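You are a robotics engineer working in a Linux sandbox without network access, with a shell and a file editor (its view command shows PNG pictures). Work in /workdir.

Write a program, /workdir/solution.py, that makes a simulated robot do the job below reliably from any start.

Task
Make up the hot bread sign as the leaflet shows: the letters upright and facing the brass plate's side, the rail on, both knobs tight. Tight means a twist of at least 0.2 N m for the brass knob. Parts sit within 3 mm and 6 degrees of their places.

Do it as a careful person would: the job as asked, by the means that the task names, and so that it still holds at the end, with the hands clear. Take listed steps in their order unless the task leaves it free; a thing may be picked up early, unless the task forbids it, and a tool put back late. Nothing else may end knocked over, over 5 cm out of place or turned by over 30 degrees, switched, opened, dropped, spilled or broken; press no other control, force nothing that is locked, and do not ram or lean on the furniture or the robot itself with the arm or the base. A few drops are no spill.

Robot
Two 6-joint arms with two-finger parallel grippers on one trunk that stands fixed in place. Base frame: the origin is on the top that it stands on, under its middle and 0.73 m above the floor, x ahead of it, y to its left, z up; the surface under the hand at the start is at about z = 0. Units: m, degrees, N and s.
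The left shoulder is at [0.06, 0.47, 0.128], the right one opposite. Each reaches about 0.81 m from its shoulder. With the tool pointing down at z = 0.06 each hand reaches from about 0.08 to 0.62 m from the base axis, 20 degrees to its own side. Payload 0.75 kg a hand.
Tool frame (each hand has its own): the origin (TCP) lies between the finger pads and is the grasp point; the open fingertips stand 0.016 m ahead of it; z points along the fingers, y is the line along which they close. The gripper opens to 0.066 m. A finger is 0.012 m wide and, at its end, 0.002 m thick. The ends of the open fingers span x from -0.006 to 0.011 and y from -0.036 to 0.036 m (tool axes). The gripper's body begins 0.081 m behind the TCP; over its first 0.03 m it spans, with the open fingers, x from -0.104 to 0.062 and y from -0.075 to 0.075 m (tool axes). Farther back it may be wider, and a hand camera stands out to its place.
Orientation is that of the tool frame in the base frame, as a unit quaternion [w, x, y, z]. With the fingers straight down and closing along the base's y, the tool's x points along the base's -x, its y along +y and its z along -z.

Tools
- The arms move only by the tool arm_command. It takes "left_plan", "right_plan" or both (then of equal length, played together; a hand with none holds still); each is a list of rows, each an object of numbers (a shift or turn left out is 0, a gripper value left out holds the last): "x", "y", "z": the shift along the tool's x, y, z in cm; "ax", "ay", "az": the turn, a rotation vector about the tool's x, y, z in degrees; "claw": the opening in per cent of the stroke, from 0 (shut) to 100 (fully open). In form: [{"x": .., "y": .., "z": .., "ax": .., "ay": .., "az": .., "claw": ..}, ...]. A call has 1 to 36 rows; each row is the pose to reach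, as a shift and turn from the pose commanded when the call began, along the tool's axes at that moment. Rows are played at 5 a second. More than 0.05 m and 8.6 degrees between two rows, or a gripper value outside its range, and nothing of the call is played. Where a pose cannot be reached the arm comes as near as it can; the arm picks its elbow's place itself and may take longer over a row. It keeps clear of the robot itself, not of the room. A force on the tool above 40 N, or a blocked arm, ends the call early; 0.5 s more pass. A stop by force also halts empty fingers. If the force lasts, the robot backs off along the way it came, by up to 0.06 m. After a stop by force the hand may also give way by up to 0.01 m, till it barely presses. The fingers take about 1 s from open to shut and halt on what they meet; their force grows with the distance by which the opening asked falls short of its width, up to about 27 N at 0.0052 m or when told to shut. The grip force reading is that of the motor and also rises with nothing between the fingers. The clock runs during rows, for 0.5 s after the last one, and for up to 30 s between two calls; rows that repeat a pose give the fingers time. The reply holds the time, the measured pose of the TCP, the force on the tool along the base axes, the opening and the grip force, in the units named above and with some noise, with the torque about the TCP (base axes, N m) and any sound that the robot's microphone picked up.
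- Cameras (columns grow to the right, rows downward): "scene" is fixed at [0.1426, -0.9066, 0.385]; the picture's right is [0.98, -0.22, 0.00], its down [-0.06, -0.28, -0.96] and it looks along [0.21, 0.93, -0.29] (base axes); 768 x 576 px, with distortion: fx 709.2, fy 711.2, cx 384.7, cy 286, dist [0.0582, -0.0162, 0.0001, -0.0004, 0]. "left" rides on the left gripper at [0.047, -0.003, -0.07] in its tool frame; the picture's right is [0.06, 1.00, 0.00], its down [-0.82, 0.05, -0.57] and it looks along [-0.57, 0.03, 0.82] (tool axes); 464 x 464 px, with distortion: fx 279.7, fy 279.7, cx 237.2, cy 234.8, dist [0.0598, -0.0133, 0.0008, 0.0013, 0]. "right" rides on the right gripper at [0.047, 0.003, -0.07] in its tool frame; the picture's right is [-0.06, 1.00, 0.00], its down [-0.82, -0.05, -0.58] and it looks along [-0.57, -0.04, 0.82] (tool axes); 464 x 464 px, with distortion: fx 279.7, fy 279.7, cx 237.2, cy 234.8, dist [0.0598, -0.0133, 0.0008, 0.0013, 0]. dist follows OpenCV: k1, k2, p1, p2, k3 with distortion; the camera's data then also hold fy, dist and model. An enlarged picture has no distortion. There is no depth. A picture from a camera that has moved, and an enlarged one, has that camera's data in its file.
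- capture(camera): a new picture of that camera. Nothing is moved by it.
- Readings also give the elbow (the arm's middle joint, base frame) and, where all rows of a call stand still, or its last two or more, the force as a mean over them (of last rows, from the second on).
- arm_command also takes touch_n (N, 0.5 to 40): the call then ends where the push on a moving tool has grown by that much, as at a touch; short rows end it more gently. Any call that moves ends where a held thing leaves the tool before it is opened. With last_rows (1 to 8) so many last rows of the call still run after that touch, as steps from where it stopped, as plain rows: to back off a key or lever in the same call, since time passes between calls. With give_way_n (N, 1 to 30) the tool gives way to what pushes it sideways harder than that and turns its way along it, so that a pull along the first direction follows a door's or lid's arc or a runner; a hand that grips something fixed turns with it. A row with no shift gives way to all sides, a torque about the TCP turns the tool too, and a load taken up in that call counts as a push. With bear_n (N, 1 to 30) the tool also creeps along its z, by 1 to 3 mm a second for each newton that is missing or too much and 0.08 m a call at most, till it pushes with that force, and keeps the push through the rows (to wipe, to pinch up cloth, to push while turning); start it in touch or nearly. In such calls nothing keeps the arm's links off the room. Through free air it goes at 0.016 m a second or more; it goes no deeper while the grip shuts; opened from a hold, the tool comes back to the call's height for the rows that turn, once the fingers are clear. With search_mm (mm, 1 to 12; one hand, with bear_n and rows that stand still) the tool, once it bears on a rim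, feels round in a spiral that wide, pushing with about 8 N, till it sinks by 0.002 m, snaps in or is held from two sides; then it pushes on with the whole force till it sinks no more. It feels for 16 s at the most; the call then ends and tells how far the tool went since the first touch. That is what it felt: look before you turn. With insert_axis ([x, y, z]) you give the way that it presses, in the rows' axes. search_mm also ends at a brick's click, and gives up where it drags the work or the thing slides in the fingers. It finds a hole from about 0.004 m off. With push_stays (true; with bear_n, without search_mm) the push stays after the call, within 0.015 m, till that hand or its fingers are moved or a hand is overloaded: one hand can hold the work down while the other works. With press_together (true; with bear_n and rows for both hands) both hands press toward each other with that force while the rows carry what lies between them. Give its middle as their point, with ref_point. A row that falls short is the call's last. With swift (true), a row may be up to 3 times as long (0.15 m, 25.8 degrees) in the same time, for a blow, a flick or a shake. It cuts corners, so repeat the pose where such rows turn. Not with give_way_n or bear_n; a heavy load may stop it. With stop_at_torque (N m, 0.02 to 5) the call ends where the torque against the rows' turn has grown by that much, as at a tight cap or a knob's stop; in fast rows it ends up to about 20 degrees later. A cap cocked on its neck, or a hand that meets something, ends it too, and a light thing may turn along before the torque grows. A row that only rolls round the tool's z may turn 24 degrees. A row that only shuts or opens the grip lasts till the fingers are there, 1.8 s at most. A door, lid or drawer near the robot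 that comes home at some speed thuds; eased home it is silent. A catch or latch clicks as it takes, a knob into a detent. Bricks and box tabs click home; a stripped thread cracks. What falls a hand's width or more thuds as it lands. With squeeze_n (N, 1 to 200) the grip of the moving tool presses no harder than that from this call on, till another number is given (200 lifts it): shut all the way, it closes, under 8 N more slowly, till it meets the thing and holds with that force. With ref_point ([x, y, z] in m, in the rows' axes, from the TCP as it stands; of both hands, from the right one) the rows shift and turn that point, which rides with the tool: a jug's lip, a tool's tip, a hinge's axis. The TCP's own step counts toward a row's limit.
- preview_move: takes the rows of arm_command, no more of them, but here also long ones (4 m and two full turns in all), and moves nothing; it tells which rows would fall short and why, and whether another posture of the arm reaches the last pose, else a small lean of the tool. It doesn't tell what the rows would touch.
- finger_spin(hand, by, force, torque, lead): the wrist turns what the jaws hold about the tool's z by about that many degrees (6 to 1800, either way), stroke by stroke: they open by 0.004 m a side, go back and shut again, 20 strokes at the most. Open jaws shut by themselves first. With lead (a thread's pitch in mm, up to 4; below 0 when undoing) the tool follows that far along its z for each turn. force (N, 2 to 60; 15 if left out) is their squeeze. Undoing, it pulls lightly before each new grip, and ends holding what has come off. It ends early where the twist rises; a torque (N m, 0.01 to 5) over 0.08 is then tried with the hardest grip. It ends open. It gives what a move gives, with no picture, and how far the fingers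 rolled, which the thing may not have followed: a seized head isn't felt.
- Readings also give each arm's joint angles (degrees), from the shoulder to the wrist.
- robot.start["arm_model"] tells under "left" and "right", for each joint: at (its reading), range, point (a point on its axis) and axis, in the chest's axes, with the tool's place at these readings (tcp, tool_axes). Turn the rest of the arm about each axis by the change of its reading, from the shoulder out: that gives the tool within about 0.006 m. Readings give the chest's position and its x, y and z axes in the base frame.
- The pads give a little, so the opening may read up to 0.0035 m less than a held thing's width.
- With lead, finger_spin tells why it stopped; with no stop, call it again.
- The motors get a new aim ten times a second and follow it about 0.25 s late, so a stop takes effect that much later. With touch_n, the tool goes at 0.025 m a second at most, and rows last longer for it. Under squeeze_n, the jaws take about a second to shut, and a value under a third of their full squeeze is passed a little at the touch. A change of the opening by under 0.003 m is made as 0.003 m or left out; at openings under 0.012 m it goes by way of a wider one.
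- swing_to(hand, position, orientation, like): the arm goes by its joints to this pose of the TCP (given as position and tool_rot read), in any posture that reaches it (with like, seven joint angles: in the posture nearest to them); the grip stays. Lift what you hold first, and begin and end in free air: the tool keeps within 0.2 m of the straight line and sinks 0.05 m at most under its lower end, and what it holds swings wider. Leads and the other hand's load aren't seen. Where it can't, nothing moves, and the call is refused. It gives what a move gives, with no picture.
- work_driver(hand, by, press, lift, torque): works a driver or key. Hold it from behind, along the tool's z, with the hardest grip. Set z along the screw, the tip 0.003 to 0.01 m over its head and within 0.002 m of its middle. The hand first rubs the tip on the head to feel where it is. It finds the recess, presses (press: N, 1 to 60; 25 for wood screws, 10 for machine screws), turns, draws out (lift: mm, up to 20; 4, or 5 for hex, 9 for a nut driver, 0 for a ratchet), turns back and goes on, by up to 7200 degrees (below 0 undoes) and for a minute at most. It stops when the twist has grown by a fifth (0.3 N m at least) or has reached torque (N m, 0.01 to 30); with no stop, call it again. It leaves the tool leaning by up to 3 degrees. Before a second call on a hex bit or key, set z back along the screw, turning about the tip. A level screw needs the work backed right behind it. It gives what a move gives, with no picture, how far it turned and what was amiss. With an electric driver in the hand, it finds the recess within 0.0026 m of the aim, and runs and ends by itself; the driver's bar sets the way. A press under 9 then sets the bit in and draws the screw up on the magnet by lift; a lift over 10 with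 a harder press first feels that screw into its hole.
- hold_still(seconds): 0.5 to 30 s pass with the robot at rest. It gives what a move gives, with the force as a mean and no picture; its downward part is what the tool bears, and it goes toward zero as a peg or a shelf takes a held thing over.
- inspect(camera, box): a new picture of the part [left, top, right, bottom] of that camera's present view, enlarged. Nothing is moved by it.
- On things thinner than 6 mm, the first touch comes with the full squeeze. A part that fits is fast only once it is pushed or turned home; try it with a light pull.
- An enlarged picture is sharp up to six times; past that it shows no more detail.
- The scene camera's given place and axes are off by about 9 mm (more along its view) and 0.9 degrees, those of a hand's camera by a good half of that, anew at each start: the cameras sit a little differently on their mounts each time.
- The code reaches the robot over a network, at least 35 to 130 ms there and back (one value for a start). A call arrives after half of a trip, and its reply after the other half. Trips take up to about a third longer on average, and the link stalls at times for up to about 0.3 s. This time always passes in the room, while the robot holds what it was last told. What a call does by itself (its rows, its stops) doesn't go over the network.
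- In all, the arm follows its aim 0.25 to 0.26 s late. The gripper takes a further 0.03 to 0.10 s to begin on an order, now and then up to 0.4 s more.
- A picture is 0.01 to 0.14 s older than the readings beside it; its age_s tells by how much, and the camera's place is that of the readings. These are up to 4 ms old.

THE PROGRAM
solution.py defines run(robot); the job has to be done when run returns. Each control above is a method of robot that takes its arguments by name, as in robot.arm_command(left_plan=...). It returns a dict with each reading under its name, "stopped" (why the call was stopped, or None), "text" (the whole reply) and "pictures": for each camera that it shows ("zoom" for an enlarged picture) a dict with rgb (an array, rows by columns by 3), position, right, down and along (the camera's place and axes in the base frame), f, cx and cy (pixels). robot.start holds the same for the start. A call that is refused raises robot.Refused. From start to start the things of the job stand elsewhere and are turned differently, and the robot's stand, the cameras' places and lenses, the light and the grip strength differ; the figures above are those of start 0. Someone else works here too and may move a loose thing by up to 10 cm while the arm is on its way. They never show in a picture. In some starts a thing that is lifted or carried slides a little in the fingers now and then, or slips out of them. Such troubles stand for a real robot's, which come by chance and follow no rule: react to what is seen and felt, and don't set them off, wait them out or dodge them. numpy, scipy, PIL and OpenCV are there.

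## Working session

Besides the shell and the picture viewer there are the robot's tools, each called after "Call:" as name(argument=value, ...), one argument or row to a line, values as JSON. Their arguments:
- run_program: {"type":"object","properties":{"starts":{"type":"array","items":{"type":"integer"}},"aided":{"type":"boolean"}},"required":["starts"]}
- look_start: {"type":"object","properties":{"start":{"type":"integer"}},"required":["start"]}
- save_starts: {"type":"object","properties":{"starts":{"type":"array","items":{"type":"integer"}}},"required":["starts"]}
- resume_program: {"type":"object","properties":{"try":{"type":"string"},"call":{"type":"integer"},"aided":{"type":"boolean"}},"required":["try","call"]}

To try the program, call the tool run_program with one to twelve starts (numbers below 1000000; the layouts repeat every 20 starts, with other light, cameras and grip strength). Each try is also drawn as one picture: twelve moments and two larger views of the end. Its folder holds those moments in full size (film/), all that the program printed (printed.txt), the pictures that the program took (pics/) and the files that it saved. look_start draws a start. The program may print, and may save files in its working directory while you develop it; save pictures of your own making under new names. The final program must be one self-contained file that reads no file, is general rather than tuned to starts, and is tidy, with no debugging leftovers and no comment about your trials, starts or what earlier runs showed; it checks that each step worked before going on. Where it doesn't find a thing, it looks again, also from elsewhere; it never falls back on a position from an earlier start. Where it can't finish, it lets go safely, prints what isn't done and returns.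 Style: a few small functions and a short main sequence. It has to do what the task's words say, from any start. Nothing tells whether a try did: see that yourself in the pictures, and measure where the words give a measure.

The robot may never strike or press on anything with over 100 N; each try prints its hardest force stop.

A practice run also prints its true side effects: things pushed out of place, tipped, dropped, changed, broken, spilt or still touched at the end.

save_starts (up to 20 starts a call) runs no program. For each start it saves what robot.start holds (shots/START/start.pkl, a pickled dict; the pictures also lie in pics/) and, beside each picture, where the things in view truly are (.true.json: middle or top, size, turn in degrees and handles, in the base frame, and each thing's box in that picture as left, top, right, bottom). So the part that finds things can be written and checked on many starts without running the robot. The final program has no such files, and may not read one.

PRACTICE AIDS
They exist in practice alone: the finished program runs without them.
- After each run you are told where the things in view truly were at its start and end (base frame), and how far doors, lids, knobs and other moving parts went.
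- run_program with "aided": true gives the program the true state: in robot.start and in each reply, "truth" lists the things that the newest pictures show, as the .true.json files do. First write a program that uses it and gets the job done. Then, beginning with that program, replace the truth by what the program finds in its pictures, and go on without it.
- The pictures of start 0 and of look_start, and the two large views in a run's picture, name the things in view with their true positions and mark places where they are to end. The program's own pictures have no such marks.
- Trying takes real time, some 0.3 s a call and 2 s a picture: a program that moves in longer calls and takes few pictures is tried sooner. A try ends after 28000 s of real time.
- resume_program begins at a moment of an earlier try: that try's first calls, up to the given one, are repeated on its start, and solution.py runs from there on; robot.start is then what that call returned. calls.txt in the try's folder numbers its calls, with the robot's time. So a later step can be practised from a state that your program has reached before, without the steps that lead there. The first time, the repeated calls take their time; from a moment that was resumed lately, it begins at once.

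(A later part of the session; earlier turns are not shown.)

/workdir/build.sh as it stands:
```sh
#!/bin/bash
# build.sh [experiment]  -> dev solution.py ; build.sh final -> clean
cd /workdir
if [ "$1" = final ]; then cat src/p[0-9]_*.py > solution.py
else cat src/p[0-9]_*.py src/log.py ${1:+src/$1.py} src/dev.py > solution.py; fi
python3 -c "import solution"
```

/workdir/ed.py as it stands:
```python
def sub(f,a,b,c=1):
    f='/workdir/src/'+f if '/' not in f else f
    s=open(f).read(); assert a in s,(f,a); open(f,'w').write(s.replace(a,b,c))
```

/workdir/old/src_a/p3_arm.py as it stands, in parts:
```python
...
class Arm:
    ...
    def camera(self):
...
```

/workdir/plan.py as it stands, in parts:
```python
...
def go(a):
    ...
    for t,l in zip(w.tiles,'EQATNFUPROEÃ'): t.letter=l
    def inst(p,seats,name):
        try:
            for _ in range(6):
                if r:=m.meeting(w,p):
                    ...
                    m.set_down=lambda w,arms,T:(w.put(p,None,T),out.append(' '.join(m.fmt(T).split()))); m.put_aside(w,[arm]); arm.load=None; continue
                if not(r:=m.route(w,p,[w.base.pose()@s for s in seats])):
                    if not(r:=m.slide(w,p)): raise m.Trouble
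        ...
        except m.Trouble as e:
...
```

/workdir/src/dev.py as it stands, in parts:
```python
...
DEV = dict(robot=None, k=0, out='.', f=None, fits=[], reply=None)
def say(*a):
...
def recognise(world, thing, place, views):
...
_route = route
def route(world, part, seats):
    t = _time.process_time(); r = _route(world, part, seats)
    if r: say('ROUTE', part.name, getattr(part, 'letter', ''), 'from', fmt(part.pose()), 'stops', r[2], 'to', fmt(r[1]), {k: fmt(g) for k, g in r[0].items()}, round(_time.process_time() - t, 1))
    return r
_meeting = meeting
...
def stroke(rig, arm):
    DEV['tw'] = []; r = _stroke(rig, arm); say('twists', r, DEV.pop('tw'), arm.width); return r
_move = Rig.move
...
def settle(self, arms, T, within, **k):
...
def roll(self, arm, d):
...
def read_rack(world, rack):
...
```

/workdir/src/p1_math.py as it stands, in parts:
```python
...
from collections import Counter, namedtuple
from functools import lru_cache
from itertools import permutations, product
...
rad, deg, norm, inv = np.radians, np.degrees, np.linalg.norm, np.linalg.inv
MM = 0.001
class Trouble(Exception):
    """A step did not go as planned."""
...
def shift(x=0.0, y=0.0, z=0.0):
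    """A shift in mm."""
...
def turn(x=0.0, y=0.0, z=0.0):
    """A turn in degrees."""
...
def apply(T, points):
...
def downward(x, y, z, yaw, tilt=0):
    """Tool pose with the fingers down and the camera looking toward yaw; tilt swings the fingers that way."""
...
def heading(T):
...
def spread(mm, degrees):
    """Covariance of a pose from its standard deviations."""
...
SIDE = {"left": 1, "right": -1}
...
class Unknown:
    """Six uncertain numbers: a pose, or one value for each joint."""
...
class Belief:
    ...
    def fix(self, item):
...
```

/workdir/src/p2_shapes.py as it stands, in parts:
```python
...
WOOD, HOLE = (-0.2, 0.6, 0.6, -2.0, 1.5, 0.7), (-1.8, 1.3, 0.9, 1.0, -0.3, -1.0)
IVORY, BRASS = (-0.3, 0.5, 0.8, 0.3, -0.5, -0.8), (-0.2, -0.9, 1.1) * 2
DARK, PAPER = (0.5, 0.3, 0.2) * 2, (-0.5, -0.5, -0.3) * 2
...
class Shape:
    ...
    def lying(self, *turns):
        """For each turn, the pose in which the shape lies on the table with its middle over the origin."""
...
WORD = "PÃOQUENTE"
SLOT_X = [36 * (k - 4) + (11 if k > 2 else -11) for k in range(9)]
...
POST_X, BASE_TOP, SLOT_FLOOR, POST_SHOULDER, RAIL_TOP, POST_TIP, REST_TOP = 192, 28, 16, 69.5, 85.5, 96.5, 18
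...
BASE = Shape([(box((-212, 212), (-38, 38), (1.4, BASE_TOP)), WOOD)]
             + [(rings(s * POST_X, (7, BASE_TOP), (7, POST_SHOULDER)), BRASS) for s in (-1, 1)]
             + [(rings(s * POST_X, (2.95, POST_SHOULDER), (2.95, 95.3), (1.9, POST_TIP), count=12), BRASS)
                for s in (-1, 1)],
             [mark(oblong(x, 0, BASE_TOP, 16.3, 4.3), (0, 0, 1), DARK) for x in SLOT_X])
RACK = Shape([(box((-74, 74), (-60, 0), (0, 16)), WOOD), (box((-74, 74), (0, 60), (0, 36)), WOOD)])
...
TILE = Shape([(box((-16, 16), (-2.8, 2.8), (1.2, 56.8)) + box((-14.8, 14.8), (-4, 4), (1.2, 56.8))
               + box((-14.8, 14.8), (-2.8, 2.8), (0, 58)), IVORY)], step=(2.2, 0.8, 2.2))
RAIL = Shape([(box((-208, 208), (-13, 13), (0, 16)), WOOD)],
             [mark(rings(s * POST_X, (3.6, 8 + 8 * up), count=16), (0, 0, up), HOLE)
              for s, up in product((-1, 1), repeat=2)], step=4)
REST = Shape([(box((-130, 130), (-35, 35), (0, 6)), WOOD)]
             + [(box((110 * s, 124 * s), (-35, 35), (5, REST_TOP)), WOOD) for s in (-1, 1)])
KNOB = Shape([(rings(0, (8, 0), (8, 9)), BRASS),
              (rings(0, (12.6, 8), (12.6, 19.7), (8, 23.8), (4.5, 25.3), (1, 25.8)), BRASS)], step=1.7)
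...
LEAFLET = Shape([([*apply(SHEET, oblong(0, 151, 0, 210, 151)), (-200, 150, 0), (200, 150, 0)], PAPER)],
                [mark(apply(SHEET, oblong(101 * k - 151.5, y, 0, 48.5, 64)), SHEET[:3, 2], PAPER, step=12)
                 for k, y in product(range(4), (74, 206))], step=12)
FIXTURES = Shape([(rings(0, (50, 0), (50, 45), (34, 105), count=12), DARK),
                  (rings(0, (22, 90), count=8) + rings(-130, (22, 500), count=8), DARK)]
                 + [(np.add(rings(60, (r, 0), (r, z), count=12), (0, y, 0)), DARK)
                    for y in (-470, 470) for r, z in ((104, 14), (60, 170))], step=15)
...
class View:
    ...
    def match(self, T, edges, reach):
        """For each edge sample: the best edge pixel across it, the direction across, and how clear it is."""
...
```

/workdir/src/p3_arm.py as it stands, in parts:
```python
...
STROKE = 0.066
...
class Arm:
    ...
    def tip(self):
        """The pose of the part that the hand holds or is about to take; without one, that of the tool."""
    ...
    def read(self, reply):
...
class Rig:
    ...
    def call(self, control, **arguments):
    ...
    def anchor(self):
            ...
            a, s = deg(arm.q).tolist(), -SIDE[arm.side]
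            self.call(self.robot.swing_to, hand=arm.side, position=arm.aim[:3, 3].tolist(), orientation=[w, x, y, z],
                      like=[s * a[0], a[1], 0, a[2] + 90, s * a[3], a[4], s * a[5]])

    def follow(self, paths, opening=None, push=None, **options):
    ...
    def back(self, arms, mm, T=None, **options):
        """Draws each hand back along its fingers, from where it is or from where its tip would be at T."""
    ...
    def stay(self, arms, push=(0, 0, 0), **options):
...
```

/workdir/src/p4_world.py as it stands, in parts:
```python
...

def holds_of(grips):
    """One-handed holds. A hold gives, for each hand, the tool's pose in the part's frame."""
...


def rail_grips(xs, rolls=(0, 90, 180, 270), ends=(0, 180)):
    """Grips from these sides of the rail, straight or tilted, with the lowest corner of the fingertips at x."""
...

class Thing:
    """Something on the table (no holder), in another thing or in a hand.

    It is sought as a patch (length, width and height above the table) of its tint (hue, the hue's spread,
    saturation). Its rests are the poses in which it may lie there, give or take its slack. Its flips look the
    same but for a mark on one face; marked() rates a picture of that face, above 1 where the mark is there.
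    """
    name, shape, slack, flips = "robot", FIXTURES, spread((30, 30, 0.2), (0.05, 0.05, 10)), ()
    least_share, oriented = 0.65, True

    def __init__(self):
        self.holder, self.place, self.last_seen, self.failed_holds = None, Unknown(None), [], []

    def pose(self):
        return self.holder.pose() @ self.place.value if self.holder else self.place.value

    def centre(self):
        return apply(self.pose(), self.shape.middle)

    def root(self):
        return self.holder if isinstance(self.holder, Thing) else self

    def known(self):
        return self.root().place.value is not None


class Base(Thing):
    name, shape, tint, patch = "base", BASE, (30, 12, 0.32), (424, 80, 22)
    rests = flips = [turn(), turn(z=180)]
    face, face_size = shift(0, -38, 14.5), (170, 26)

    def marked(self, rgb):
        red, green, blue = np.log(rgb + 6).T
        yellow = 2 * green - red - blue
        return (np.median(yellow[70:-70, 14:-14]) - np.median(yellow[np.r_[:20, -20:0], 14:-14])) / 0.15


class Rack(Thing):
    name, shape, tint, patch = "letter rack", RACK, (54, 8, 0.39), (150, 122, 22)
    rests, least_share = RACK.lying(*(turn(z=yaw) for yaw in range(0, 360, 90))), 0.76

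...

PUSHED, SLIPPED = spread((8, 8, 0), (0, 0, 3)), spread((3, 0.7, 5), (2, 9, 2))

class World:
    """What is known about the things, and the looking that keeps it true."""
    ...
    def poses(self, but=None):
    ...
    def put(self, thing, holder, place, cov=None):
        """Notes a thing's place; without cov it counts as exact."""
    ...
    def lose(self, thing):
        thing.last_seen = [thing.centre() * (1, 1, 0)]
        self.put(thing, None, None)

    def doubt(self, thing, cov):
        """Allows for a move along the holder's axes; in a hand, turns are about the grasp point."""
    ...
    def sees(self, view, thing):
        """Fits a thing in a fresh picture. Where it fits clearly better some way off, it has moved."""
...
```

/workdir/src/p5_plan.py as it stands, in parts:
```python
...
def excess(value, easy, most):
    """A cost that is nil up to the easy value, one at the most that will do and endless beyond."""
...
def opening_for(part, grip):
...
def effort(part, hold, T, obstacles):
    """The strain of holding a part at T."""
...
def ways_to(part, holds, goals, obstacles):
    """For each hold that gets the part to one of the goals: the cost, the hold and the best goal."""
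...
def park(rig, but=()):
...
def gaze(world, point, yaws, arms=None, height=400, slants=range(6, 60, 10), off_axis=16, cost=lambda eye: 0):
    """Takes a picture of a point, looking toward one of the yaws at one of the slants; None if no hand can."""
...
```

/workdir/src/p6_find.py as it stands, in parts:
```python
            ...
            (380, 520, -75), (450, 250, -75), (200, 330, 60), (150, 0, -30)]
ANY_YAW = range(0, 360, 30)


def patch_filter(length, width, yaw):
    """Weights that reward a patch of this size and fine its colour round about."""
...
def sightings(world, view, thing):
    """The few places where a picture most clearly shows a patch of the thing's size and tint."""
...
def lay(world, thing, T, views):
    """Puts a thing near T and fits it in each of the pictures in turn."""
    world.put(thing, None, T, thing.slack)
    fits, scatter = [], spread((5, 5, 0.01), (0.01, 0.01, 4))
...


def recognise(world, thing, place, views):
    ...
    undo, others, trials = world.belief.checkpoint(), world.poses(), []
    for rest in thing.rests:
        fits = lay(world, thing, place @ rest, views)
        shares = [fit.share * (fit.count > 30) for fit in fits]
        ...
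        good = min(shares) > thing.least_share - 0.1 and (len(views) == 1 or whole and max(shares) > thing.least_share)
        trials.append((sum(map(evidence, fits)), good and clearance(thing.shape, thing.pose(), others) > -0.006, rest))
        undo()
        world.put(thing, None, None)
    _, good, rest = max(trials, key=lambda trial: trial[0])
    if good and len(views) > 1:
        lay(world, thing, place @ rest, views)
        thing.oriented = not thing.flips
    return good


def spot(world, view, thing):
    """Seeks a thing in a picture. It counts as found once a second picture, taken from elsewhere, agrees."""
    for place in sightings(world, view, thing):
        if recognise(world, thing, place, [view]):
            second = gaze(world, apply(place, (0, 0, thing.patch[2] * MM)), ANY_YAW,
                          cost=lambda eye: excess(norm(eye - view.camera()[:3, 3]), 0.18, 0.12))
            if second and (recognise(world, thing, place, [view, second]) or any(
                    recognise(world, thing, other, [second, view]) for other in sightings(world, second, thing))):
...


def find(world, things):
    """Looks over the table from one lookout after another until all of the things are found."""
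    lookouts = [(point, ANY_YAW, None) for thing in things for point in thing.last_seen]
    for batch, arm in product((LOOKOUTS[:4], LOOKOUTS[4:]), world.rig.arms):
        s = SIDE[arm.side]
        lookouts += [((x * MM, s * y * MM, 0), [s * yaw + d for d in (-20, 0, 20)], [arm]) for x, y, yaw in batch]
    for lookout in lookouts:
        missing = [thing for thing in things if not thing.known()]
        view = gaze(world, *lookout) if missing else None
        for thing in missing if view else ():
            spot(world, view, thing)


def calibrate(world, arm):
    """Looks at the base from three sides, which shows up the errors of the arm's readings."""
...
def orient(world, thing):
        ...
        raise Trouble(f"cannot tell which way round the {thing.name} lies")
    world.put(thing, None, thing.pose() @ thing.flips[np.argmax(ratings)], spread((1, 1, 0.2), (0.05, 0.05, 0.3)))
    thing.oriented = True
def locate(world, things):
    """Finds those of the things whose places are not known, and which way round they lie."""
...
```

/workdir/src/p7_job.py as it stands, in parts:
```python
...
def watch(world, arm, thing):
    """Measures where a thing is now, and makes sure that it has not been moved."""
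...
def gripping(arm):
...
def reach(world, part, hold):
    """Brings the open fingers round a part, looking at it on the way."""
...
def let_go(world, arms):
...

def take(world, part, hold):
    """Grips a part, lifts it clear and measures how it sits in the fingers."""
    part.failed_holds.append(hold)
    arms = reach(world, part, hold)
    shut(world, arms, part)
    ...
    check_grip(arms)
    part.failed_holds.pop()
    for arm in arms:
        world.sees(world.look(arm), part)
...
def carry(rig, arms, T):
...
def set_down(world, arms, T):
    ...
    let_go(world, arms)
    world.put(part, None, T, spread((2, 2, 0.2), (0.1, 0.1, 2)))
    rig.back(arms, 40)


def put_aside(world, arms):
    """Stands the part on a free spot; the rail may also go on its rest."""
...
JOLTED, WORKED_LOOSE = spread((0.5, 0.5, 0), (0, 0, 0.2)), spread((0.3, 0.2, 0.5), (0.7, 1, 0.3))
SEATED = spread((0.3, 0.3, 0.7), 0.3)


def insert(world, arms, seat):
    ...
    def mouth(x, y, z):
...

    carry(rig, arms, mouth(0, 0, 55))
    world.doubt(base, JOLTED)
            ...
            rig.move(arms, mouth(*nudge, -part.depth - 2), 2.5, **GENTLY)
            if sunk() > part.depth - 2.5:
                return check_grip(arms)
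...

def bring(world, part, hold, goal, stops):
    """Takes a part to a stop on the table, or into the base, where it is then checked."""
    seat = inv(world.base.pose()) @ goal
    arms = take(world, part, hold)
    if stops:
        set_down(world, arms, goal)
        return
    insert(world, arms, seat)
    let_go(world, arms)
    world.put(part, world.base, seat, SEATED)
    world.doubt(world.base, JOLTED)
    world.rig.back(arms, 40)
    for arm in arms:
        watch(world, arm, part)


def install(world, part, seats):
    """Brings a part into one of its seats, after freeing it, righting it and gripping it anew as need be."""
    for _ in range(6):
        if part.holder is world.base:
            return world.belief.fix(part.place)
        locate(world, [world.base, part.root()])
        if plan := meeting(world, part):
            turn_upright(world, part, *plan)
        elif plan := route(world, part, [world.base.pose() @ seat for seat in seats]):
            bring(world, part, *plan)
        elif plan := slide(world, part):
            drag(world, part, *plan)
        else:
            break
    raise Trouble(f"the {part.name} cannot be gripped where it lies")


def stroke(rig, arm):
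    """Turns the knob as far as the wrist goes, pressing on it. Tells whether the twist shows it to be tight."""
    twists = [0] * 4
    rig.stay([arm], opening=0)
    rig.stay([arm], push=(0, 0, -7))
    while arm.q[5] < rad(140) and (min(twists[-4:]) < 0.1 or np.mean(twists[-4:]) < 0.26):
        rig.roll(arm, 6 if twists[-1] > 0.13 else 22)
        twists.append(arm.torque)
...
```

```bash
cd /workdir && cp -r src old/src_021b && python3 - <<'E'
from ed import sub
sub('p1_math.py',"from functools import","from contextlib import suppress\nfrom functools import")
sub('p2_shapes.py',"IVORY, BRASS = (-0.3, 0.5, 0.8, 0.3, -0.5, -0.8)","IVORY, BRASS = (-2.0, -1.0, 4.1, 0.0, -0.7, -0.7)")
sub('p3_arm.py',"""            self.call(self.robot.swing_to, hand=arm.side, position=arm.aim[:3, 3].tolist(), orientation=[w, x, y, z],
                      like=[s * a[0], a[1], 0, a[2] + 90, s * a[3], a[4], s * a[5]])
""","""            with suppress(Trouble):
                self.call(self.robot.swing_to, hand=arm.side, position=arm.aim[:3, 3].tolist(),
                          orientation=[w, x, y, z], like=[s * a[0], a[1], 0, a[2] + 90, s * a[3], a[4], s * a[5]])
""")
s=open('src/p4_world.py').read()
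a=s.index('class Thing:'); b=s.index('PUSHED, SLIPPED')
s=s[:a]+'''class Thing:
    """Something on the table (no holder), in another thing or in a hand.

    It is sought as a patch (length, width and height above the table) of its tint (hue, the hue's spread,
    saturation). Its rests are the poses in which it may lie there, leaning by so many degrees. Its flips look the
    same but for a mark on one face; marked() rates a picture of that face, above 1 where the mark is there.
    """
    name, shape, lean, flips = "robot", FIXTURES, 0.05, ()
    least_share, oriented = 0.65, True

    def __init__(self):
        self.holder, self.place, self.last_pose, self.failed_holds = None, Unknown(None), None, []

    def pose(self):
        return self.holder.pose() @ self.place.value if self.holder else self.place.value

    def centre(self):
        return apply(self.pose(), self.shape.middle)

    def root(self):
        return self.holder if isinstance(self.holder, Thing) else self

    def known(self):
        return self.root().place.value is not None

    def stances(self, place):
        return [place @ rest for rest in self.rests]

    def slack(self, mm, degrees):
        """The covariance of its pose where it lies on the table, shifted and turned by about so much."""
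        return spread((mm, mm, 0.2 + rad(self.lean) * self.shape.size[0] / 4 / MM), (self.lean, self.lean, degrees))


class Base(Thing):
    name, shape, tint, patch = "base", BASE, (30, 12, 0.32), (424, 80, 22)
    rests = flips = [turn(), turn(z=180)]
    face, face_size, oriented = shift(0, -38, 14.5), (170, 26), False

    def stances(self, place):
        """Once its front is known, it may be pushed about but is not turned round."""
        return [T for T in super().stances(place) if not self.oriented or T[:3, 0] @ self.last_pose[:3, 0] > 0]

    def marked(self, rgb):
        red, green, blue = np.log(rgb + 6).T
        yellow = 2 * green - red - blue
        return (np.median(yellow[70:-70, 14:-14]) - np.median(yellow[np.r_[:20, -20:0], 14:-14])) / 0.15


class Rack(Thing):
    name, shape, tint, patch = "letter rack", RACK, (54, 8, 0.39), (150, 122, 22)
    rests, least_share = RACK.lying(*(turn(z=yaw) for yaw in range(0, 360, 90))), 0.76


class Rest(Thing):
    name, shape, tint, patch = "rail rest", REST, (54, 8, 0.39), (260, 72, 6)
    rests = REST.lying(turn())


class Leaflet(Thing):
    name, shape, tint, patch = "leaflet", LEAFLET, (42, 20, 0.17), (290, 40, 141)
    rests, lean, least_share = [turn(z=yaw) @ shift(-50, -80) for yaw in (0, 180)], 1, 0.52


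class Part(Thing):
    """A thing that goes into one of its seats in the base.

    From its hover above the seat's mouth it is aimed to within its aim; it is in once it has sunk by its depth,
    less its leeway (all in mm).
    """
    lift, hover, aim = shift(z=60), 25, 0.6
    seats, handovers, dragging_holds = [], [], []


class Tile(Part):
    name, shape, tint, patch = "tile", TILE, (72, 22, 0.09), (58, 32, 8)
    rests, lean, least_share = TILE.lying(turn()), 2, 0.6
    # Off the middle, a fingertip cannot wedge between the strokes of the raised letter.
    seating_holds = holds_of(downward(0, 0, 51, yaw, tilt) @ shift(x=1) for yaw in (0, 180) for tilt in (0, 12, 22))
    holds = seating_holds + holds_of(downward(0, 0, z, yaw + flip, tilt) @ shift(x=x) for flip in (0, 180)
                                     for x, z, yaw, tilt in ((-3, 48, 0, -22), (-3, 58, 90, 0)))
    hover, aim, depth, leeway = 55, 0.45, BASE_TOP - SLOT_FLOOR, 5
    face, face_size, letter = shift(0, -4, 32), (32, 44), None


class Rail(Part):
    name, shape, tint, patch = "rail", RAIL, (34, 12, 0.36), (416, 28, 20)
    rests = RAIL.lying(turn(), turn(x=90)) + [shift(z=REST_TOP)]
    seating_holds = [{side: turn(z=yaw + 90 * SIDE[side]) @ downward(-x, 0, 18.5, 0) for side, x in zip(SIDE, xs)}
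                     for yaw in (90, 270) for xs in product((152, 176, 194), repeat=2)]
    holds = seating_holds + holds_of(rail_grips([-4], [0]))
    dragging_holds = holds_of(rail_grips([-190, -140, 140, 190]))
    handovers = [(grip, turn(z=end) @ downward(18, 0, 18.5, yaw)) for end, yaw in product((0, 180), repeat=2)
                 for grip in rail_grips([-24], (90, 180, 270), [end])]
    lift, depth, leeway = shift(-40, 0, 120), POST_TIP - POST_SHOULDER, 2.5
    seats = [shift(z=POST_SHOULDER + 0.5) @ turn(z=yaw) for yaw in (0, 180)]
    flips, face, face_size, oriented = [turn(), shift(z=16) @ turn(x=180)], turn(x=90), (100, 30), False

    def marked(self, rgb):
        profile = np.log(rgb + 6).mean((1, 2))
        return np.abs(profile[4:] + profile[:-4] - 2 * profile[2:-2])[13:-13].max() / 0.25


class Knob(Part):
    name, shape, tint, patch = "knob", KNOB, (74, 7, 0.6), (24, 24, 14)
    rests = KNOB.lying(turn())
    seating_holds = holds_of(downward(0, 0, 18, yaw) @ shift(x=-3) for yaw in ANY_YAW)
    turning_holds = holds_of(downward(0, 0, 19.5, yaw) for yaw in ANY_YAW)
    holds = seating_holds + holds_of(downward(0, 0, 14, yaw, tilt) @ shift(z=-7) for yaw in ANY_YAW for tilt in (25, -25))
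    depth, leeway = 5.5, 2


'''+s[b:]
s=s.replace("def holds_of(grips):","ANY_YAW = range(0, 360, 30)\n\n\ndef holds_of(grips):")
open('src/p4_world.py','w').write(s)
sub('p6_find.py',"ANY_YAW = range(0, 360, 30)\n","")
E
grep -n "cling\|x=" src/e15.py | head -20; cat src/e15.py; cat runs/022_*/printed.txt | head -70 | cut -c1-170
```

```text
15:        grip = downward(0, 0, 50, 180) @ shift(x=-3)
36:                    if how == 'side': rig.lift(arms, shift(z=-7), 2, **GENTLY); rig.lift(arms, shift(x=4, z=-3), 2, **GENTLY)


def run(robot):
    world = World(robot); rig = world.rig
    survey(world)
    rng = np.random.default_rng(int(abs(robot.start['left_position'][0]) * 1e4 + robot.start['pictures']['left']['rgb'].sum() % 1000))
    def truth(T, letter):
        L = [t for t in DEV['reply']['truth'] if 'tile' in t['name']]
        t = min(L, key=lambda t: norm(t['centre'] - T[:3, 3])); return np.array(t['centre']) * 1000, t['yaw'], t['tilt']
    for letter, y in zip(rng.permutation(list('UNEPT')), (-100, 0, 100)):
        tile = next(t for t in world.tiles if t.letter == letter)
        side = 'left' if tile.centre()[1] > 0 else 'right'
        T = shift(150, y * 0.6 + 30 * SIDE[side], 0) @ turn(z=180)
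        T = shift(110 + (y + 100) * 0.45, 40 * SIDE[side], 0) @ turn(z=180)
        grip = downward(0, 0, 50, 180) @ shift(x=-3)
        arms = take(world, tile, {side: grip}); arm = arms[0]
        carry(rig, arms, shift(z=60) @ T); rig.settle(arms, shift(z=15) @ T, 4); rig.settle(arms, shift(z=4) @ T, 1.5)
        rig.move(arms, shift(z=-1) @ T, 1.5, **GENTLY)
        c0, yaw0, _ = truth(T, letter); T0 = arm.tip(); T0[2, 3] = 0; g0 = arm.grip.value
        world.belief.fix(arm.grip); arm.load = None; world.put(tile, None, T)
        arm.grip = Unknown(np.eye(4)); squeeze = 200
        for k in range(60):
            c, yaw, tilt = truth(T, letter)
            P = pose((c - c0) * MM * (1, 1, 0)) @ T0 @ turn(z=yaw - yaw0)
            rel = (inv(P) @ arm.pose())[:3, 3] * 1000
            w = arm.width
            rig.stay(arms, opening=0.013)
            rig.lift(arms, shift(z=5), 5, **GENTLY)
            c2, _, tilt = truth(T, letter)
            stuck = c2[2] > 31
            say('TRIAL', letter, squeeze, rel.round(1).tolist(), w, int(stuck), (c2 - c).tolist(), tilt)
            if tilt > 30: break
            if stuck:
                for how in ('down', 'side', 'regrip', 'down', 'side'):
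                    if how == 'down': rig.lift(arms, shift(z=-10), 2, **GENTLY)
                    if how == 'side': rig.lift(arms, shift(z=-7), 2, **GENTLY); rig.lift(arms, shift(x=4, z=-3), 2, **GENTLY)
                    if how == 'regrip': rig.lift(arms, shift(z=-5), 2, **GENTLY); rig.stay(arms, opening=0); rig.stay(arms, opening=0.013)
                    rig.lift(arms, shift(z=5), 5, **GENTLY)
                    c2, _, tilt = truth(T, letter); say('FREE', how, c2.tolist(), tilt)
                    if c2[2] < 31: break
                if tilt > 30: break
            P = pose((c2 - c0) * MM * (1, 1, 0)) @ T0 @ turn(z=yaw - yaw0)
            rig.move(arms, P @ shift(rng.uniform(-4, 4), 0, rng.uniform(-4, 6)) @ grip, 4, opening=0.018)
            squeeze = int(rng.choice([200, 200, 10]))
            rig.stay(arms, opening=0, squeeze_n=squeeze)
            if k % 2: rig.lift(arms, shift(z=8), 4, **GENTLY); rig.lift(arms, shift(z=-9), 2, **GENTLY)
        rig.stay(arms, opening=0.026, squeeze_n=200); rig.back(arms, 50)
Traceback (most recent call last):
  File "solution.py", line 1704, in run
    try: _run(DEV['robot'])
         ~~~~^^^^^^^^^^^^^^
  File "solution.py", line 1592, in run
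    if k % 2: rig.lift(arms, shift(z=8), 4, **GENTLY); rig.lift(arms, shift(z=-9), 2, **GENTLY)
                                                       ~~~~~~~~^^^^^^^^^^^^^^^^^^^^^^^^^^^^^^^^
  File "solution.py", line 620, in lift
    self.glide({arm: by @ arm.tip() for arm in arms}, step, **options)
    ~~~~~~~~~~^^^^^^^^^^^^^^^^^^^^^^^^^^^^^^^^^^^^^^^^^^^^^^^^^^^^^^^^
  File "solution.py", line 612, in glide
    self.follow({arm: [arm.joints(between(arm.tip(), T, (k + 1) / count)) for k in range(count)]
    ~~~~~~~~~~~^^^^^^^^^^^^^^^^^^^^^^^^^^^^^^^^^^^^^^^^^^^^^^^^^^^^^^^^^^^^^^^^^^^^^^^^^^^^^^^^^
  File "solution.py", line 1643, in follow
    try: _follow(self, *a, **k)
         ~~~~~~~^^^^^^^^^^^^^^^
  File "solution.py", line 606, in follow
    raise Trouble(f"the arm fell short: {stopped}")
<run_path>.Trouble: the arm fell short: stopped in row 3 (right hand): the force on the tool passed its limit at 40 N (the readings are from after the stop); the commande
```

```bash
cd /workdir && python3 - <<'E'
import glob,re,numpy as np
R=[]
for f in glob.glob('runs/022_*/dev.txt'):
    for l in open(f):
        m=re.match(r'\d+ TRIAL (\w) (\d+) \[(.*?)\] (\S+) (\d)',l)
        if m: R.append((m[1],*eval(m[3]),float(m[4])*1000,int(m[5])))
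for L in 'UNEPT':
    X=np.array([r[1:] for r in R if r[0]==L])
    if len(X): print(L,len(X),'x range',X[:,0].min(),X[:,0].max(),'stuck',[(x[0],x[2]) for x in X.tolist() if x[4]])
E
```

```text
U 224 x range -87.5 1.9 stuck [(-3.4, 50.3), (-3.8, 54.4), (-3.3, 51.6), (-3.9, 52.2), (-3.7, 48.2), (-3.3, 54.1), (-3.0, 58.4), (-3.4, 54.5), (-2.7, 53.0), (-3.1, 47.0), (-3.1, 52.3), (-2.7, 50.0), (-3.2, 49.5), (-2.6, 52.7), (-2.9, 47.6), (-3.3, 50.4), (-3.2, 50.9), (-3.7, 51.9), (-3.1, 50.9), (-2.7, 57.6), (-2.7, 51.6), (-3.1, 48.7), (-3.1, 66.9), (-2.7, 53.9), (-3.5, 47.3), (-3.4, 48.9), (-2.8, 51.5), (-3.1, 54.8), (-2.9, 52.4), (-3.3, 49.5), (-4.2, 48.9), (-3.8, 51.9), (-3.8, 50.2), (-4.3, 46.7), (-2.7, 48.6), (-2.4, 49.1), (-2.2, 49.7), (-3.0, 52.2), (-2.4, 49.6), (-2.9, 53.7), (-2.0, 53.7), (-2.1, 52.5), (-2.6, 53.6), (-3.5, 51.0), (-2.8, 55.9), (-2.8, 53.0), (-2.8, 56.7), (-2.5, 50.0), (-2.1, 46.6), (-2.0, 55.8), (-1.4, 54.4), (-1.9, 51.4), (-1.7, 53.6), (-1.4, 50.2), (-1.8, 50.8), (-1.3, 50.6), (-1.0, 52.5), (-1.3, 50.1), (-3.1, 49.3), (-3.9, 46.6), (-3.0, 48.5), (-3.1, 46.6), (-3.4, 56.6), (-3.2, 53.5), (-3.7, 55.9), (-3.5, 48.7), (-3.2, 51.0), (-3.3, 49.1), (-3.6, 48.4), (-4.0, 45.9), (-3.7, 56.0), (-3.1, 55.4), (-4.1, 50.5), (-3.7, 56.0), (-3.2, 51.0), (-3.1, 51.9), (-3.8, 47.5), (-3.0, 49.7), (-3.5, 56.4), (-3.0, 48.9), (-3.4, 50.3), (-3.2, 46.7), (-3.8, 48.3), (-3.9, 55.0), (-3.3, 45.2), (-3.2, 51.5), (-3.0, 50.5), (-2.7, 45.9), (-2.9, 48.8), (-3.2, 55.8), (-2.7, 46.8)]
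N 180 x range -8.4 2.6 stuck [(-3.8, 55.7), (-3.4, 52.9), (-2.9, 49.9), (-4.0, 49.1)]
E 153 x range -27.1 2.3 stuck [(-0.6, 45.6), (-2.3, 45.5)]
P 240 x range -9.3 3.1 stuck []
T 147 x range -41.8 2.6 stuck []
```

```bash
cd /workdir && python3 - <<'E'
from ed import sub
sub('p4_world.py','''    seating_holds = holds_of(downward(0, 0, 51, yaw, tilt) @ shift(x=1) for yaw in (0, 180) for tilt in (0, 12, 22))
    holds = seating_holds + holds_of(downward(0, 0, z, yaw + flip, tilt) @ shift(x=x) for flip in (0, 180)
                                     for x, z, yaw, tilt in ((-3, 48, 0, -22), (-3, 58, 90, 0)))
''','''    seating_holds = holds_of(downward(0, 0, 50.5, yaw, tilt) @ shift(x) for yaw in (0, 180)
                             for tilt, x in ((0, 1.3), (12, -5), (22, -3)))
    holds = seating_holds + holds_of(downward(0, 0, z, yaw + flip, tilt) @ shift(-3) for flip in (0, 180)
                                     for z, yaw, tilt in ((48, 0, -22), (58, 90, 0)))
''')
sub('p4_world.py','''        thing.last_seen = [thing.centre() * (1, 1, 0)]
''','''        thing.last_pose = thing.pose()
        thing.oriented &= thing is not self.rail
''')
sub('p6_find.py','world.put(thing, None, T, thing.slack)','world.put(thing, None, T, thing.slack(30, 10))')
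sub('p6_find.py','''    for rest in thing.rests:
        fits = lay(world, thing, place @ rest, views)''','''    for T in thing.stances(place):
        fits = lay(world, thing, T, views)''')
sub('p6_find.py','others) > -0.006, rest))','others) > -0.006, T))')
sub('p6_find.py','''    _, good, rest = max(trials, key=lambda trial: trial[0])
    if good and len(views) > 1:
        lay(world, thing, place @ rest, views)
        thing.oriented = not thing.flips
''','''    _, good, T = max(trials, key=lambda trial: trial[0])
    if good and len(views) > 1:
        lay(world, thing, T, views)
''')
sub('p6_find.py','''    """Seeks a thing in a picture. It counts as found once a second picture, taken from elsewhere, agrees."""
    for place in sightings(world, view, thing):
        if recognise(world, thing, place, [view]):
            second = gaze(world, apply(place, (0, 0, thing.patch[2] * MM)), ANY_YAW,
                          cost=lambda eye: excess(norm(eye - view.camera()[:3, 3]), 0.18, 0.12))
''','''    """Seeks a thing in a picture. It counts as found once a second one, best taken from broadside, agrees."""

    def cost(eye):
        return apart(eye, [view]) + 10 * thing.shape.size[0] * abs(apply(inv(place), eye)[0])

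    for place in sightings(world, view, thing):
        if recognise(world, thing, place, [view]):
            second = gaze(world, apply(place, (0, 0, thing.patch[2] * MM)), ANY_YAW, cost=cost)
''')
sub('p6_find.py','''def spot(''','''def apart(eye, views):
    return sum(excess(norm(eye - view.camera()[:3, 3]), 0.18, 0.12) for view in views)


def spot(''')
sub('p6_find.py','''    lookouts = [(point, ANY_YAW, None) for thing in things for point in thing.last_seen]
''','''    lookouts = [(thing.last_pose[:3, 3] * (1, 1, 0), ANY_YAW, None) for thing in things
                if not thing.known() and thing.last_pose is not None]
''')
sub('p6_find.py','''    s = SIDE[arm.side]
    for offset, yaw, height in ((0.05, 0, 340), (0.1, -90, 280), (0.12, -165, 280)):
        view = gaze(world, world.base.centre() + (0, s * offset, 0), [s * yaw + d for d in (-15, 0, 15)], [arm], height)
        if view:
            world.sees(view, world.base)
''','''    s, seen = SIDE[arm.side], 0
    for offset, yaw, height in ((0.05, 0, 340), (0.1, -90, 280), (0.12, -165, 280)):
        view = gaze(world, world.base.centre() + (0, s * offset, 0), [s * yaw + d for d in (-15, 0, 15)], [arm], height)
        seen += bool(view and world.sees(view, world.base))
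    if not seen:
        raise Trouble(f"the {arm.side} camera does not see the base")
''')
sub('p6_find.py',"spread((1, 1, 0.2), (0.05, 0.05, 0.3)))","thing.slack(1, 0.3))")
sub('p5_plan.py','''def route(world, part, seats):
    """How to hold the part and where to take it next: to one of the seats, or else to a stop on the way there."""
    obstacles = world.poses(but=part)
    ways = ways_to(part, part.seating_holds, [(0, T) for T in seats], obstacles)''','''def route(world, part):
    """How to hold the part and where to take it next: to one of its seats, or else to a stop on the way there."""
    obstacles = world.poses(but=part)
    ways = ways_to(part, part.seating_holds, [(0, world.base.pose() @ seat) for seat in part.seats], obstacles)''')

sub('p7_job.py','''    part.failed_holds.append(hold)
    arms = reach(world, part, hold)''','''    arms = reach(world, part, hold)''')
sub('p7_job.py','''    part.failed_holds.pop()
''','')
sub('p7_job.py','''    world.put(part, None, T, spread((2, 2, 0.2), (0.1, 0.1, 2)))
    rig.back(arms, 40)
''','''    world.put(part, None, T, part.slack(2, 2))
    leave(world, arms, part)
''')
sub('p7_job.py','''def take(''','''def leave(world, arms, part):
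    """Draws the open fingers back from a part and checks that it has stayed."""
    world.rig.back(arms, 40)
    for arm in arms:
        watch(world, arm, part)


def take(''')
sub('p7_job.py','carry(rig, arms, mouth(0, 0, 55))','carry(rig, arms, mouth(0, 0, part.hover))')
sub('p7_job.py','part.depth - 2.5:','part.depth - part.leeway:')
s=open('src/p7_job.py').read()
s=s[:s.index('def bring(')]+'''def bring(world, part, hold, goal, stops):
    """Takes a part to a stop on the table, or into the base."""
    seat = inv(world.base.pose()) @ goal
    arms = take(world, part, hold)
    if stops:
        set_down(world, arms, goal)
        return
    insert(world, arms, seat)
    let_go(world, arms)
    world.put(part, world.base, seat, SEATED)
    world.doubt(world.base, JOLTED)
    leave(world, arms, part)


def advance(world, part):
    """Takes a part one step toward its seat: rights it, moves it on or slides it free."""
    locate(world, [world.base, part.root()])
    for planner, action in ((meeting, turn_upright), (route, bring), (slide, drag)):
        if plan := planner(world, part):
            part.failed_holds.append(plan[0])
            action(world, part, *plan)
            part.failed_holds.pop()
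            return
    raise Trouble(f"the {part.name} cannot be gripped where it lies")


def install(world, part):
    for _ in range(8):
        if part.holder is world.base:
            return world.belief.fix(part.place)
        advance(world, part)
    raise Trouble(f"the {part.name} gets no nearer to its seat")


def stroke(rig, arm):
    """Turns the knob, pressing on it, as far as the wrist goes. Where the twist rises, gives three readings of it."""
    twists = []
    rig.stay([arm], opening=0)
    rig.stay([arm], push=(0, 0, -7))
    while arm.q[5] < rad(140) and len(twists) < 3 and arm.width > 0.0236:
        rig.roll(arm, 8 if twists else 22)
        if twists or arm.torque > 0.18:
            twists.append(arm.torque)
    return twists


def tighten(world, knob):
    """Screws a knob down its post, gripping it anew for each stroke, until it is tight on the rail."""
    rig, base, post, firm = world.rig, world.base, knob.place.value[:2, 3], 0
    hold = min(knob.turning_holds, key=lambda hold: effort(knob, hold, knob.pose(), world.poses(but=knob)))
    world.doubt(knob, SEATED)
    [arm] = reach(world, knob, hold)
    for _ in range(16):
        if not firm or arm.q[5] > rad(60):
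            rig.roll(arm, -158 - deg(arm.q[5]))
        place = inv(base.pose()) @ arm.tip()
        world.put(knob, base, pose((*post, knob.place.value[2, 3])) @ turn(z=heading(place)), SEATED)
        world.doubt(base, JOLTED)
        watch(world, arm, knob)
        rig.settle([arm], knob.pose(), (0.6, 0.6, 1.2), tries=4)
        height = arm.tip()[2, 3]
        twists = stroke(rig, arm)
        knob.place.value = shift(z=np.clip((arm.tip()[2, 3] - height) / MM, -0.85, 0)) @ knob.place.value
        rig.stay([arm], opening=opening_for(knob, hold[arm.side]))
        if knob.place.value[2, 3] < (RAIL_TOP + 2.5) * MM:
            firm += sum(twist > TIGHT for twist in twists)
        if firm >= 3:
            return leave(world, [arm], knob)
    raise Trouble("the knob does not come tight")


# ---------------------------------------------------------------- the job

def draw_back(world):
    """Gets the hands away from whatever they touch. A part that is no longer between the fingers is lost."""
    rig = world.rig
    for arm in rig.arms:
        part = arm.load
        if part and not gripping(arm):
            let_go(world, [arm])
            if not any(other.load is part for other in rig.arms):
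                world.lose(part)
        elif not part:
            rig.stay([arm], opening=min(arm.width + 0.01, STROKE))
    rig.back(rig.arms, 50)


def review(world, thing):
    """Looks whether a thing is where it is thought to be. A long one may seem so when it is not, and is sought anew."""
    holding = [arm for arm in world.rig.arms if arm.load is thing]
    if holding:
        put_aside(world, holding)
    elif thing.known():
        views = (gaze(world, thing.centre(), range(yaw, yaw + 120, 30), height=300) for yaw in (-60, 60, 180))
        if thing.holder is None and thing.shape.size[0] > 0.1 or not any(v and world.sees(v, thing) for v in views):
            world.lose(thing)
    locate(world, [thing.root()])


def persist(world, step, *parts):
    """Does a step. After a failure it frees the hands, looks at the things anew and tries again."""
    for attempt in range(8):
        try:
            if attempt:
                draw_back(world)
                for thing in dict.fromkeys([*set(parts) & {world.rail}, world.base, *(p.root() for p in parts), *parts]):
                    review(world, thing)
            return step(world, *parts)
        except Trouble as trouble:
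            print("Setback:", trouble)
    raise Trouble("too many setbacks")


def survey(world):
    """Finds the things on the table and reads the letters."""
    locate(world, [world.base])
    for arm in world.rig.arms:
        calibrate(world, arm)
    find(world, [world.leaflet, world.rail, world.rest, *world.racks, *world.knobs])
    locate(world, [world.rail, *world.racks, *world.knobs])
    for rack in world.racks:
        read_rack(world, rack)
    if Counter(WORD) - Counter(tile.letter for tile in world.tiles):
        for rack in world.racks:
            world.lose(rack)
        raise Trouble("some letters were not found")


def set_letters(world):
    persist(world, survey)
    for letter, x in zip(WORD, SLOT_X):
        slot = apply(world.base.pose(), (x * MM, 0, 0))
        tile = min((tile for tile in world.tiles if tile.letter == letter and not tile.seats),
                   key=lambda tile: norm(tile.centre() - slot))
        tile.seats = [shift(x, 0, SLOT_FLOOR)]
        persist(world, install, tile)


def put_rail_on(world):
    persist(world, install, world.rail)


def screw_knobs_on(world):
    posts = sorted((-POST_X, POST_X), key=lambda x: (world.base.pose() @ shift(x))[1, 3])
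    for knob, x in zip(sorted(world.knobs, key=lambda knob: knob.centre()[1]), posts):
        knob.seats = [shift(x, 0, POST_TIP - knob.depth) @ turn(z=yaw) for yaw in ANY_YAW]
        persist(world, install, knob)
        persist(world, tighten, knob)


def stand_down(world):
    """Puts down whatever the hands still hold and takes them clear."""
    holding = [arm for arm in world.rig.arms if arm.load]
    with suppress(Trouble):
        if holding:
            put_aside(world, holding)
    with suppress(Trouble):
        draw_back(world)
        park(world.rig)


def run(robot):
    world = World(robot)
    to_do = {"the letters": set_letters, "the rail": put_rail_on, "the knobs": screw_knobs_on}
    try:
        for name, step in list(to_do.items()):
            step(world)
            del to_do[name]
    except Trouble as trouble:
        print(f"Not done: {', '.join(to_do)} ({trouble}).")
    stand_down(world)
'''
s=s.replace("SEATED = spread((0.3, 0.3, 0.7), 0.3)\n","SEATED = spread((0.3, 0.3, 0.7), 0.3)\nTIGHT = 0.245  # N m, with the wrist's own friction\n")
open('src/p7_job.py','w').write(s)
sub('dev.py','''def route(world, part, seats):
    t = _time.process_time(); r = _route(world, part, seats)''','''def route(world, part):
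    t = _time.process_time(); r = _route(world, part)''')
sub('dev.py',"say('twists', r, DEV.pop('tw'), arm.width)","say('twists', any(t > TIGHT for t in r), DEV.pop('tw'), arm.width)")
sub('./plan.py',"m.route(w,p,[w.base.pose()@s for s in seats])","m.route(w,p)")
sub('./plan.py',"    def inst(p,seats,name):\n","    def inst(p,seats,name):\n        p.seats=seats\n")
E
./build.sh; export OMP_NUM_THREADS=1 OPENBLAS_NUM_THREADS=1; timeout 500 python3 plan.py | cut -c1-220; grep -h twists runs/021_*/dev.txt | awk '{print $NF}' | sort | uniq -c | tr '\n' ' '
```

```text
0 Pr> Pl Ãr> Ãl Or22[d564] Ql Ur Er Nl22[d565] Tl> Tr El> Er raill kr kl
1 Pr> Pl Ãr> Ãl Or> Ol Ql Ur12 Er12 Nl12 Tl22 El> Er raill kr kl25> kl
2 Pr Ãr Or Ql Ur12 El Nl Tl Er> El raill kr25> kr kl
3 Pr> Pl Ãr> Ãl Or> Ol Ql22 Ur22 Er12 Nl Tl12 El22 raill kr kl
4 Pr Ãr Or Ql12 Ur El Nl Tl Er> El raill kr kr25> kl
5 Pr> Pl Ãr> Ãl Or22 Ql12 Ur Er Nl> Nr Tl> Tr El> Er raill kr kl
6 Pr12> Pl Ãr> Ãl Or> Ol Ql12 Ur12 Er Nl> Nr Tl> Tr El> Er raill kr kl
7 Pr> Pl Ãr> Ãl Or> Ol Qle>[c3] Ql Ur22 Er12 Nl Tl12 Ele> Er raill kr kl
8 Pr> Pl Ãr> Ãl Or> Ol Ql Ur22[d567] Er22 Nl Tl12 El12 raill kr kl
9 Pr22 Ãr12 Or Ql12 Ur Er Nl> Nr Tl> Tr El> Er raill kr kl
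10 Pr> Pr Ãr Or> Ol Qle>[c3] Ql Ur> Ul El22 Nl Tl Er> El MEETl [420. -90. 0.] [ 0. 0. -90.] raill kr kl
11 Pr> Pl Ãr> Ãl Or> Ol Qle>[c3] Ql Ur22[d567] Er22 Nl Tl El22 raill kr kl
12 Pr> Pl Ãr> Ãl Or22 Ql Ur Er Nl22[d566] Tl> Tr El22> Er raill kr kl
13 Pr> Pl Ãr22[d564] Or12[d567] Ql12 Ur Er Nl> Nr Tl> Tr El> Er raill kr kl
14 Pr12> Pl Ãr> Ãl Or22 Ql12 Ur Er Nl> Nr Tl> Tr El> Er SLIDEl[508.1 224.2 16. ] [-180. 0. -91.] MEETl [150. -45. 0.] [ 0. 0. 90.] raill kr kl[d572]
15 Pr> Pl Ãr> Ãl Or22 Qle>[c3] Ql Ur Er Nl22 Tl> Tr Ele> Er raill kr kl
16 Pr Ãr Or Ql Ur12 El Nl Tl Er> El raill kr25> kr kl
17 Pr> Pl Ãr> Ãl Or22[d563] Ql22> Ql Ur Er Nl12 Tl22 Ele> Er raill kr kl
18 Pr> Pl Ãr> Ãl Or22 Ql Ur Er Nl22[d561] Tl> Tr El> Er raill kr kl
19 Pr> Pl Ãr> Ãl Or22 Ql Ur Er Nl22 Tl> Tr El> Er raill kr kl
      1 0.0122       2 0.0241       5 0.0242       7 0.0243       3 0.0244       8 0.0245      20 0.0246       9 0.0247      10 0.0248      10 0.0249       4 0.025       9 0.0251       2 0.0252 
```

```bash
cd /workdir && python3 - <<'E'
from ed import sub
sub('p7_job.py',"arm.width > 0.0236","arm.width > KNOB.size[0] - 0.0014")
E
./build.sh; export OMP_NUM_THREADS=1 OPENBLAS_NUM_THREADS=1; timeout 500 python3 mock.py 2 10 2>&1 | tail | cut -c1-220
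```

```text
2 calls 566 t 710 cpu 69 {'load-other hand': (-7, 286), 'load-tile': (-6, 296), 'hand-robot': (6, 321), 'hand-knob': (-2, 359), 'hand-rail': (-5, 440)}
10 calls 662 t 853 cpu 76 {'hand-robot': (9, 84), 'hand-other hand': (2, 373), 'hand-leaflet': (11, 397), 'load-other hand': (-8, 403), 'load-tile': (-6, 413), 'hand-knob': (-2, 455), 'hand-rail': (-7, 536)}
```

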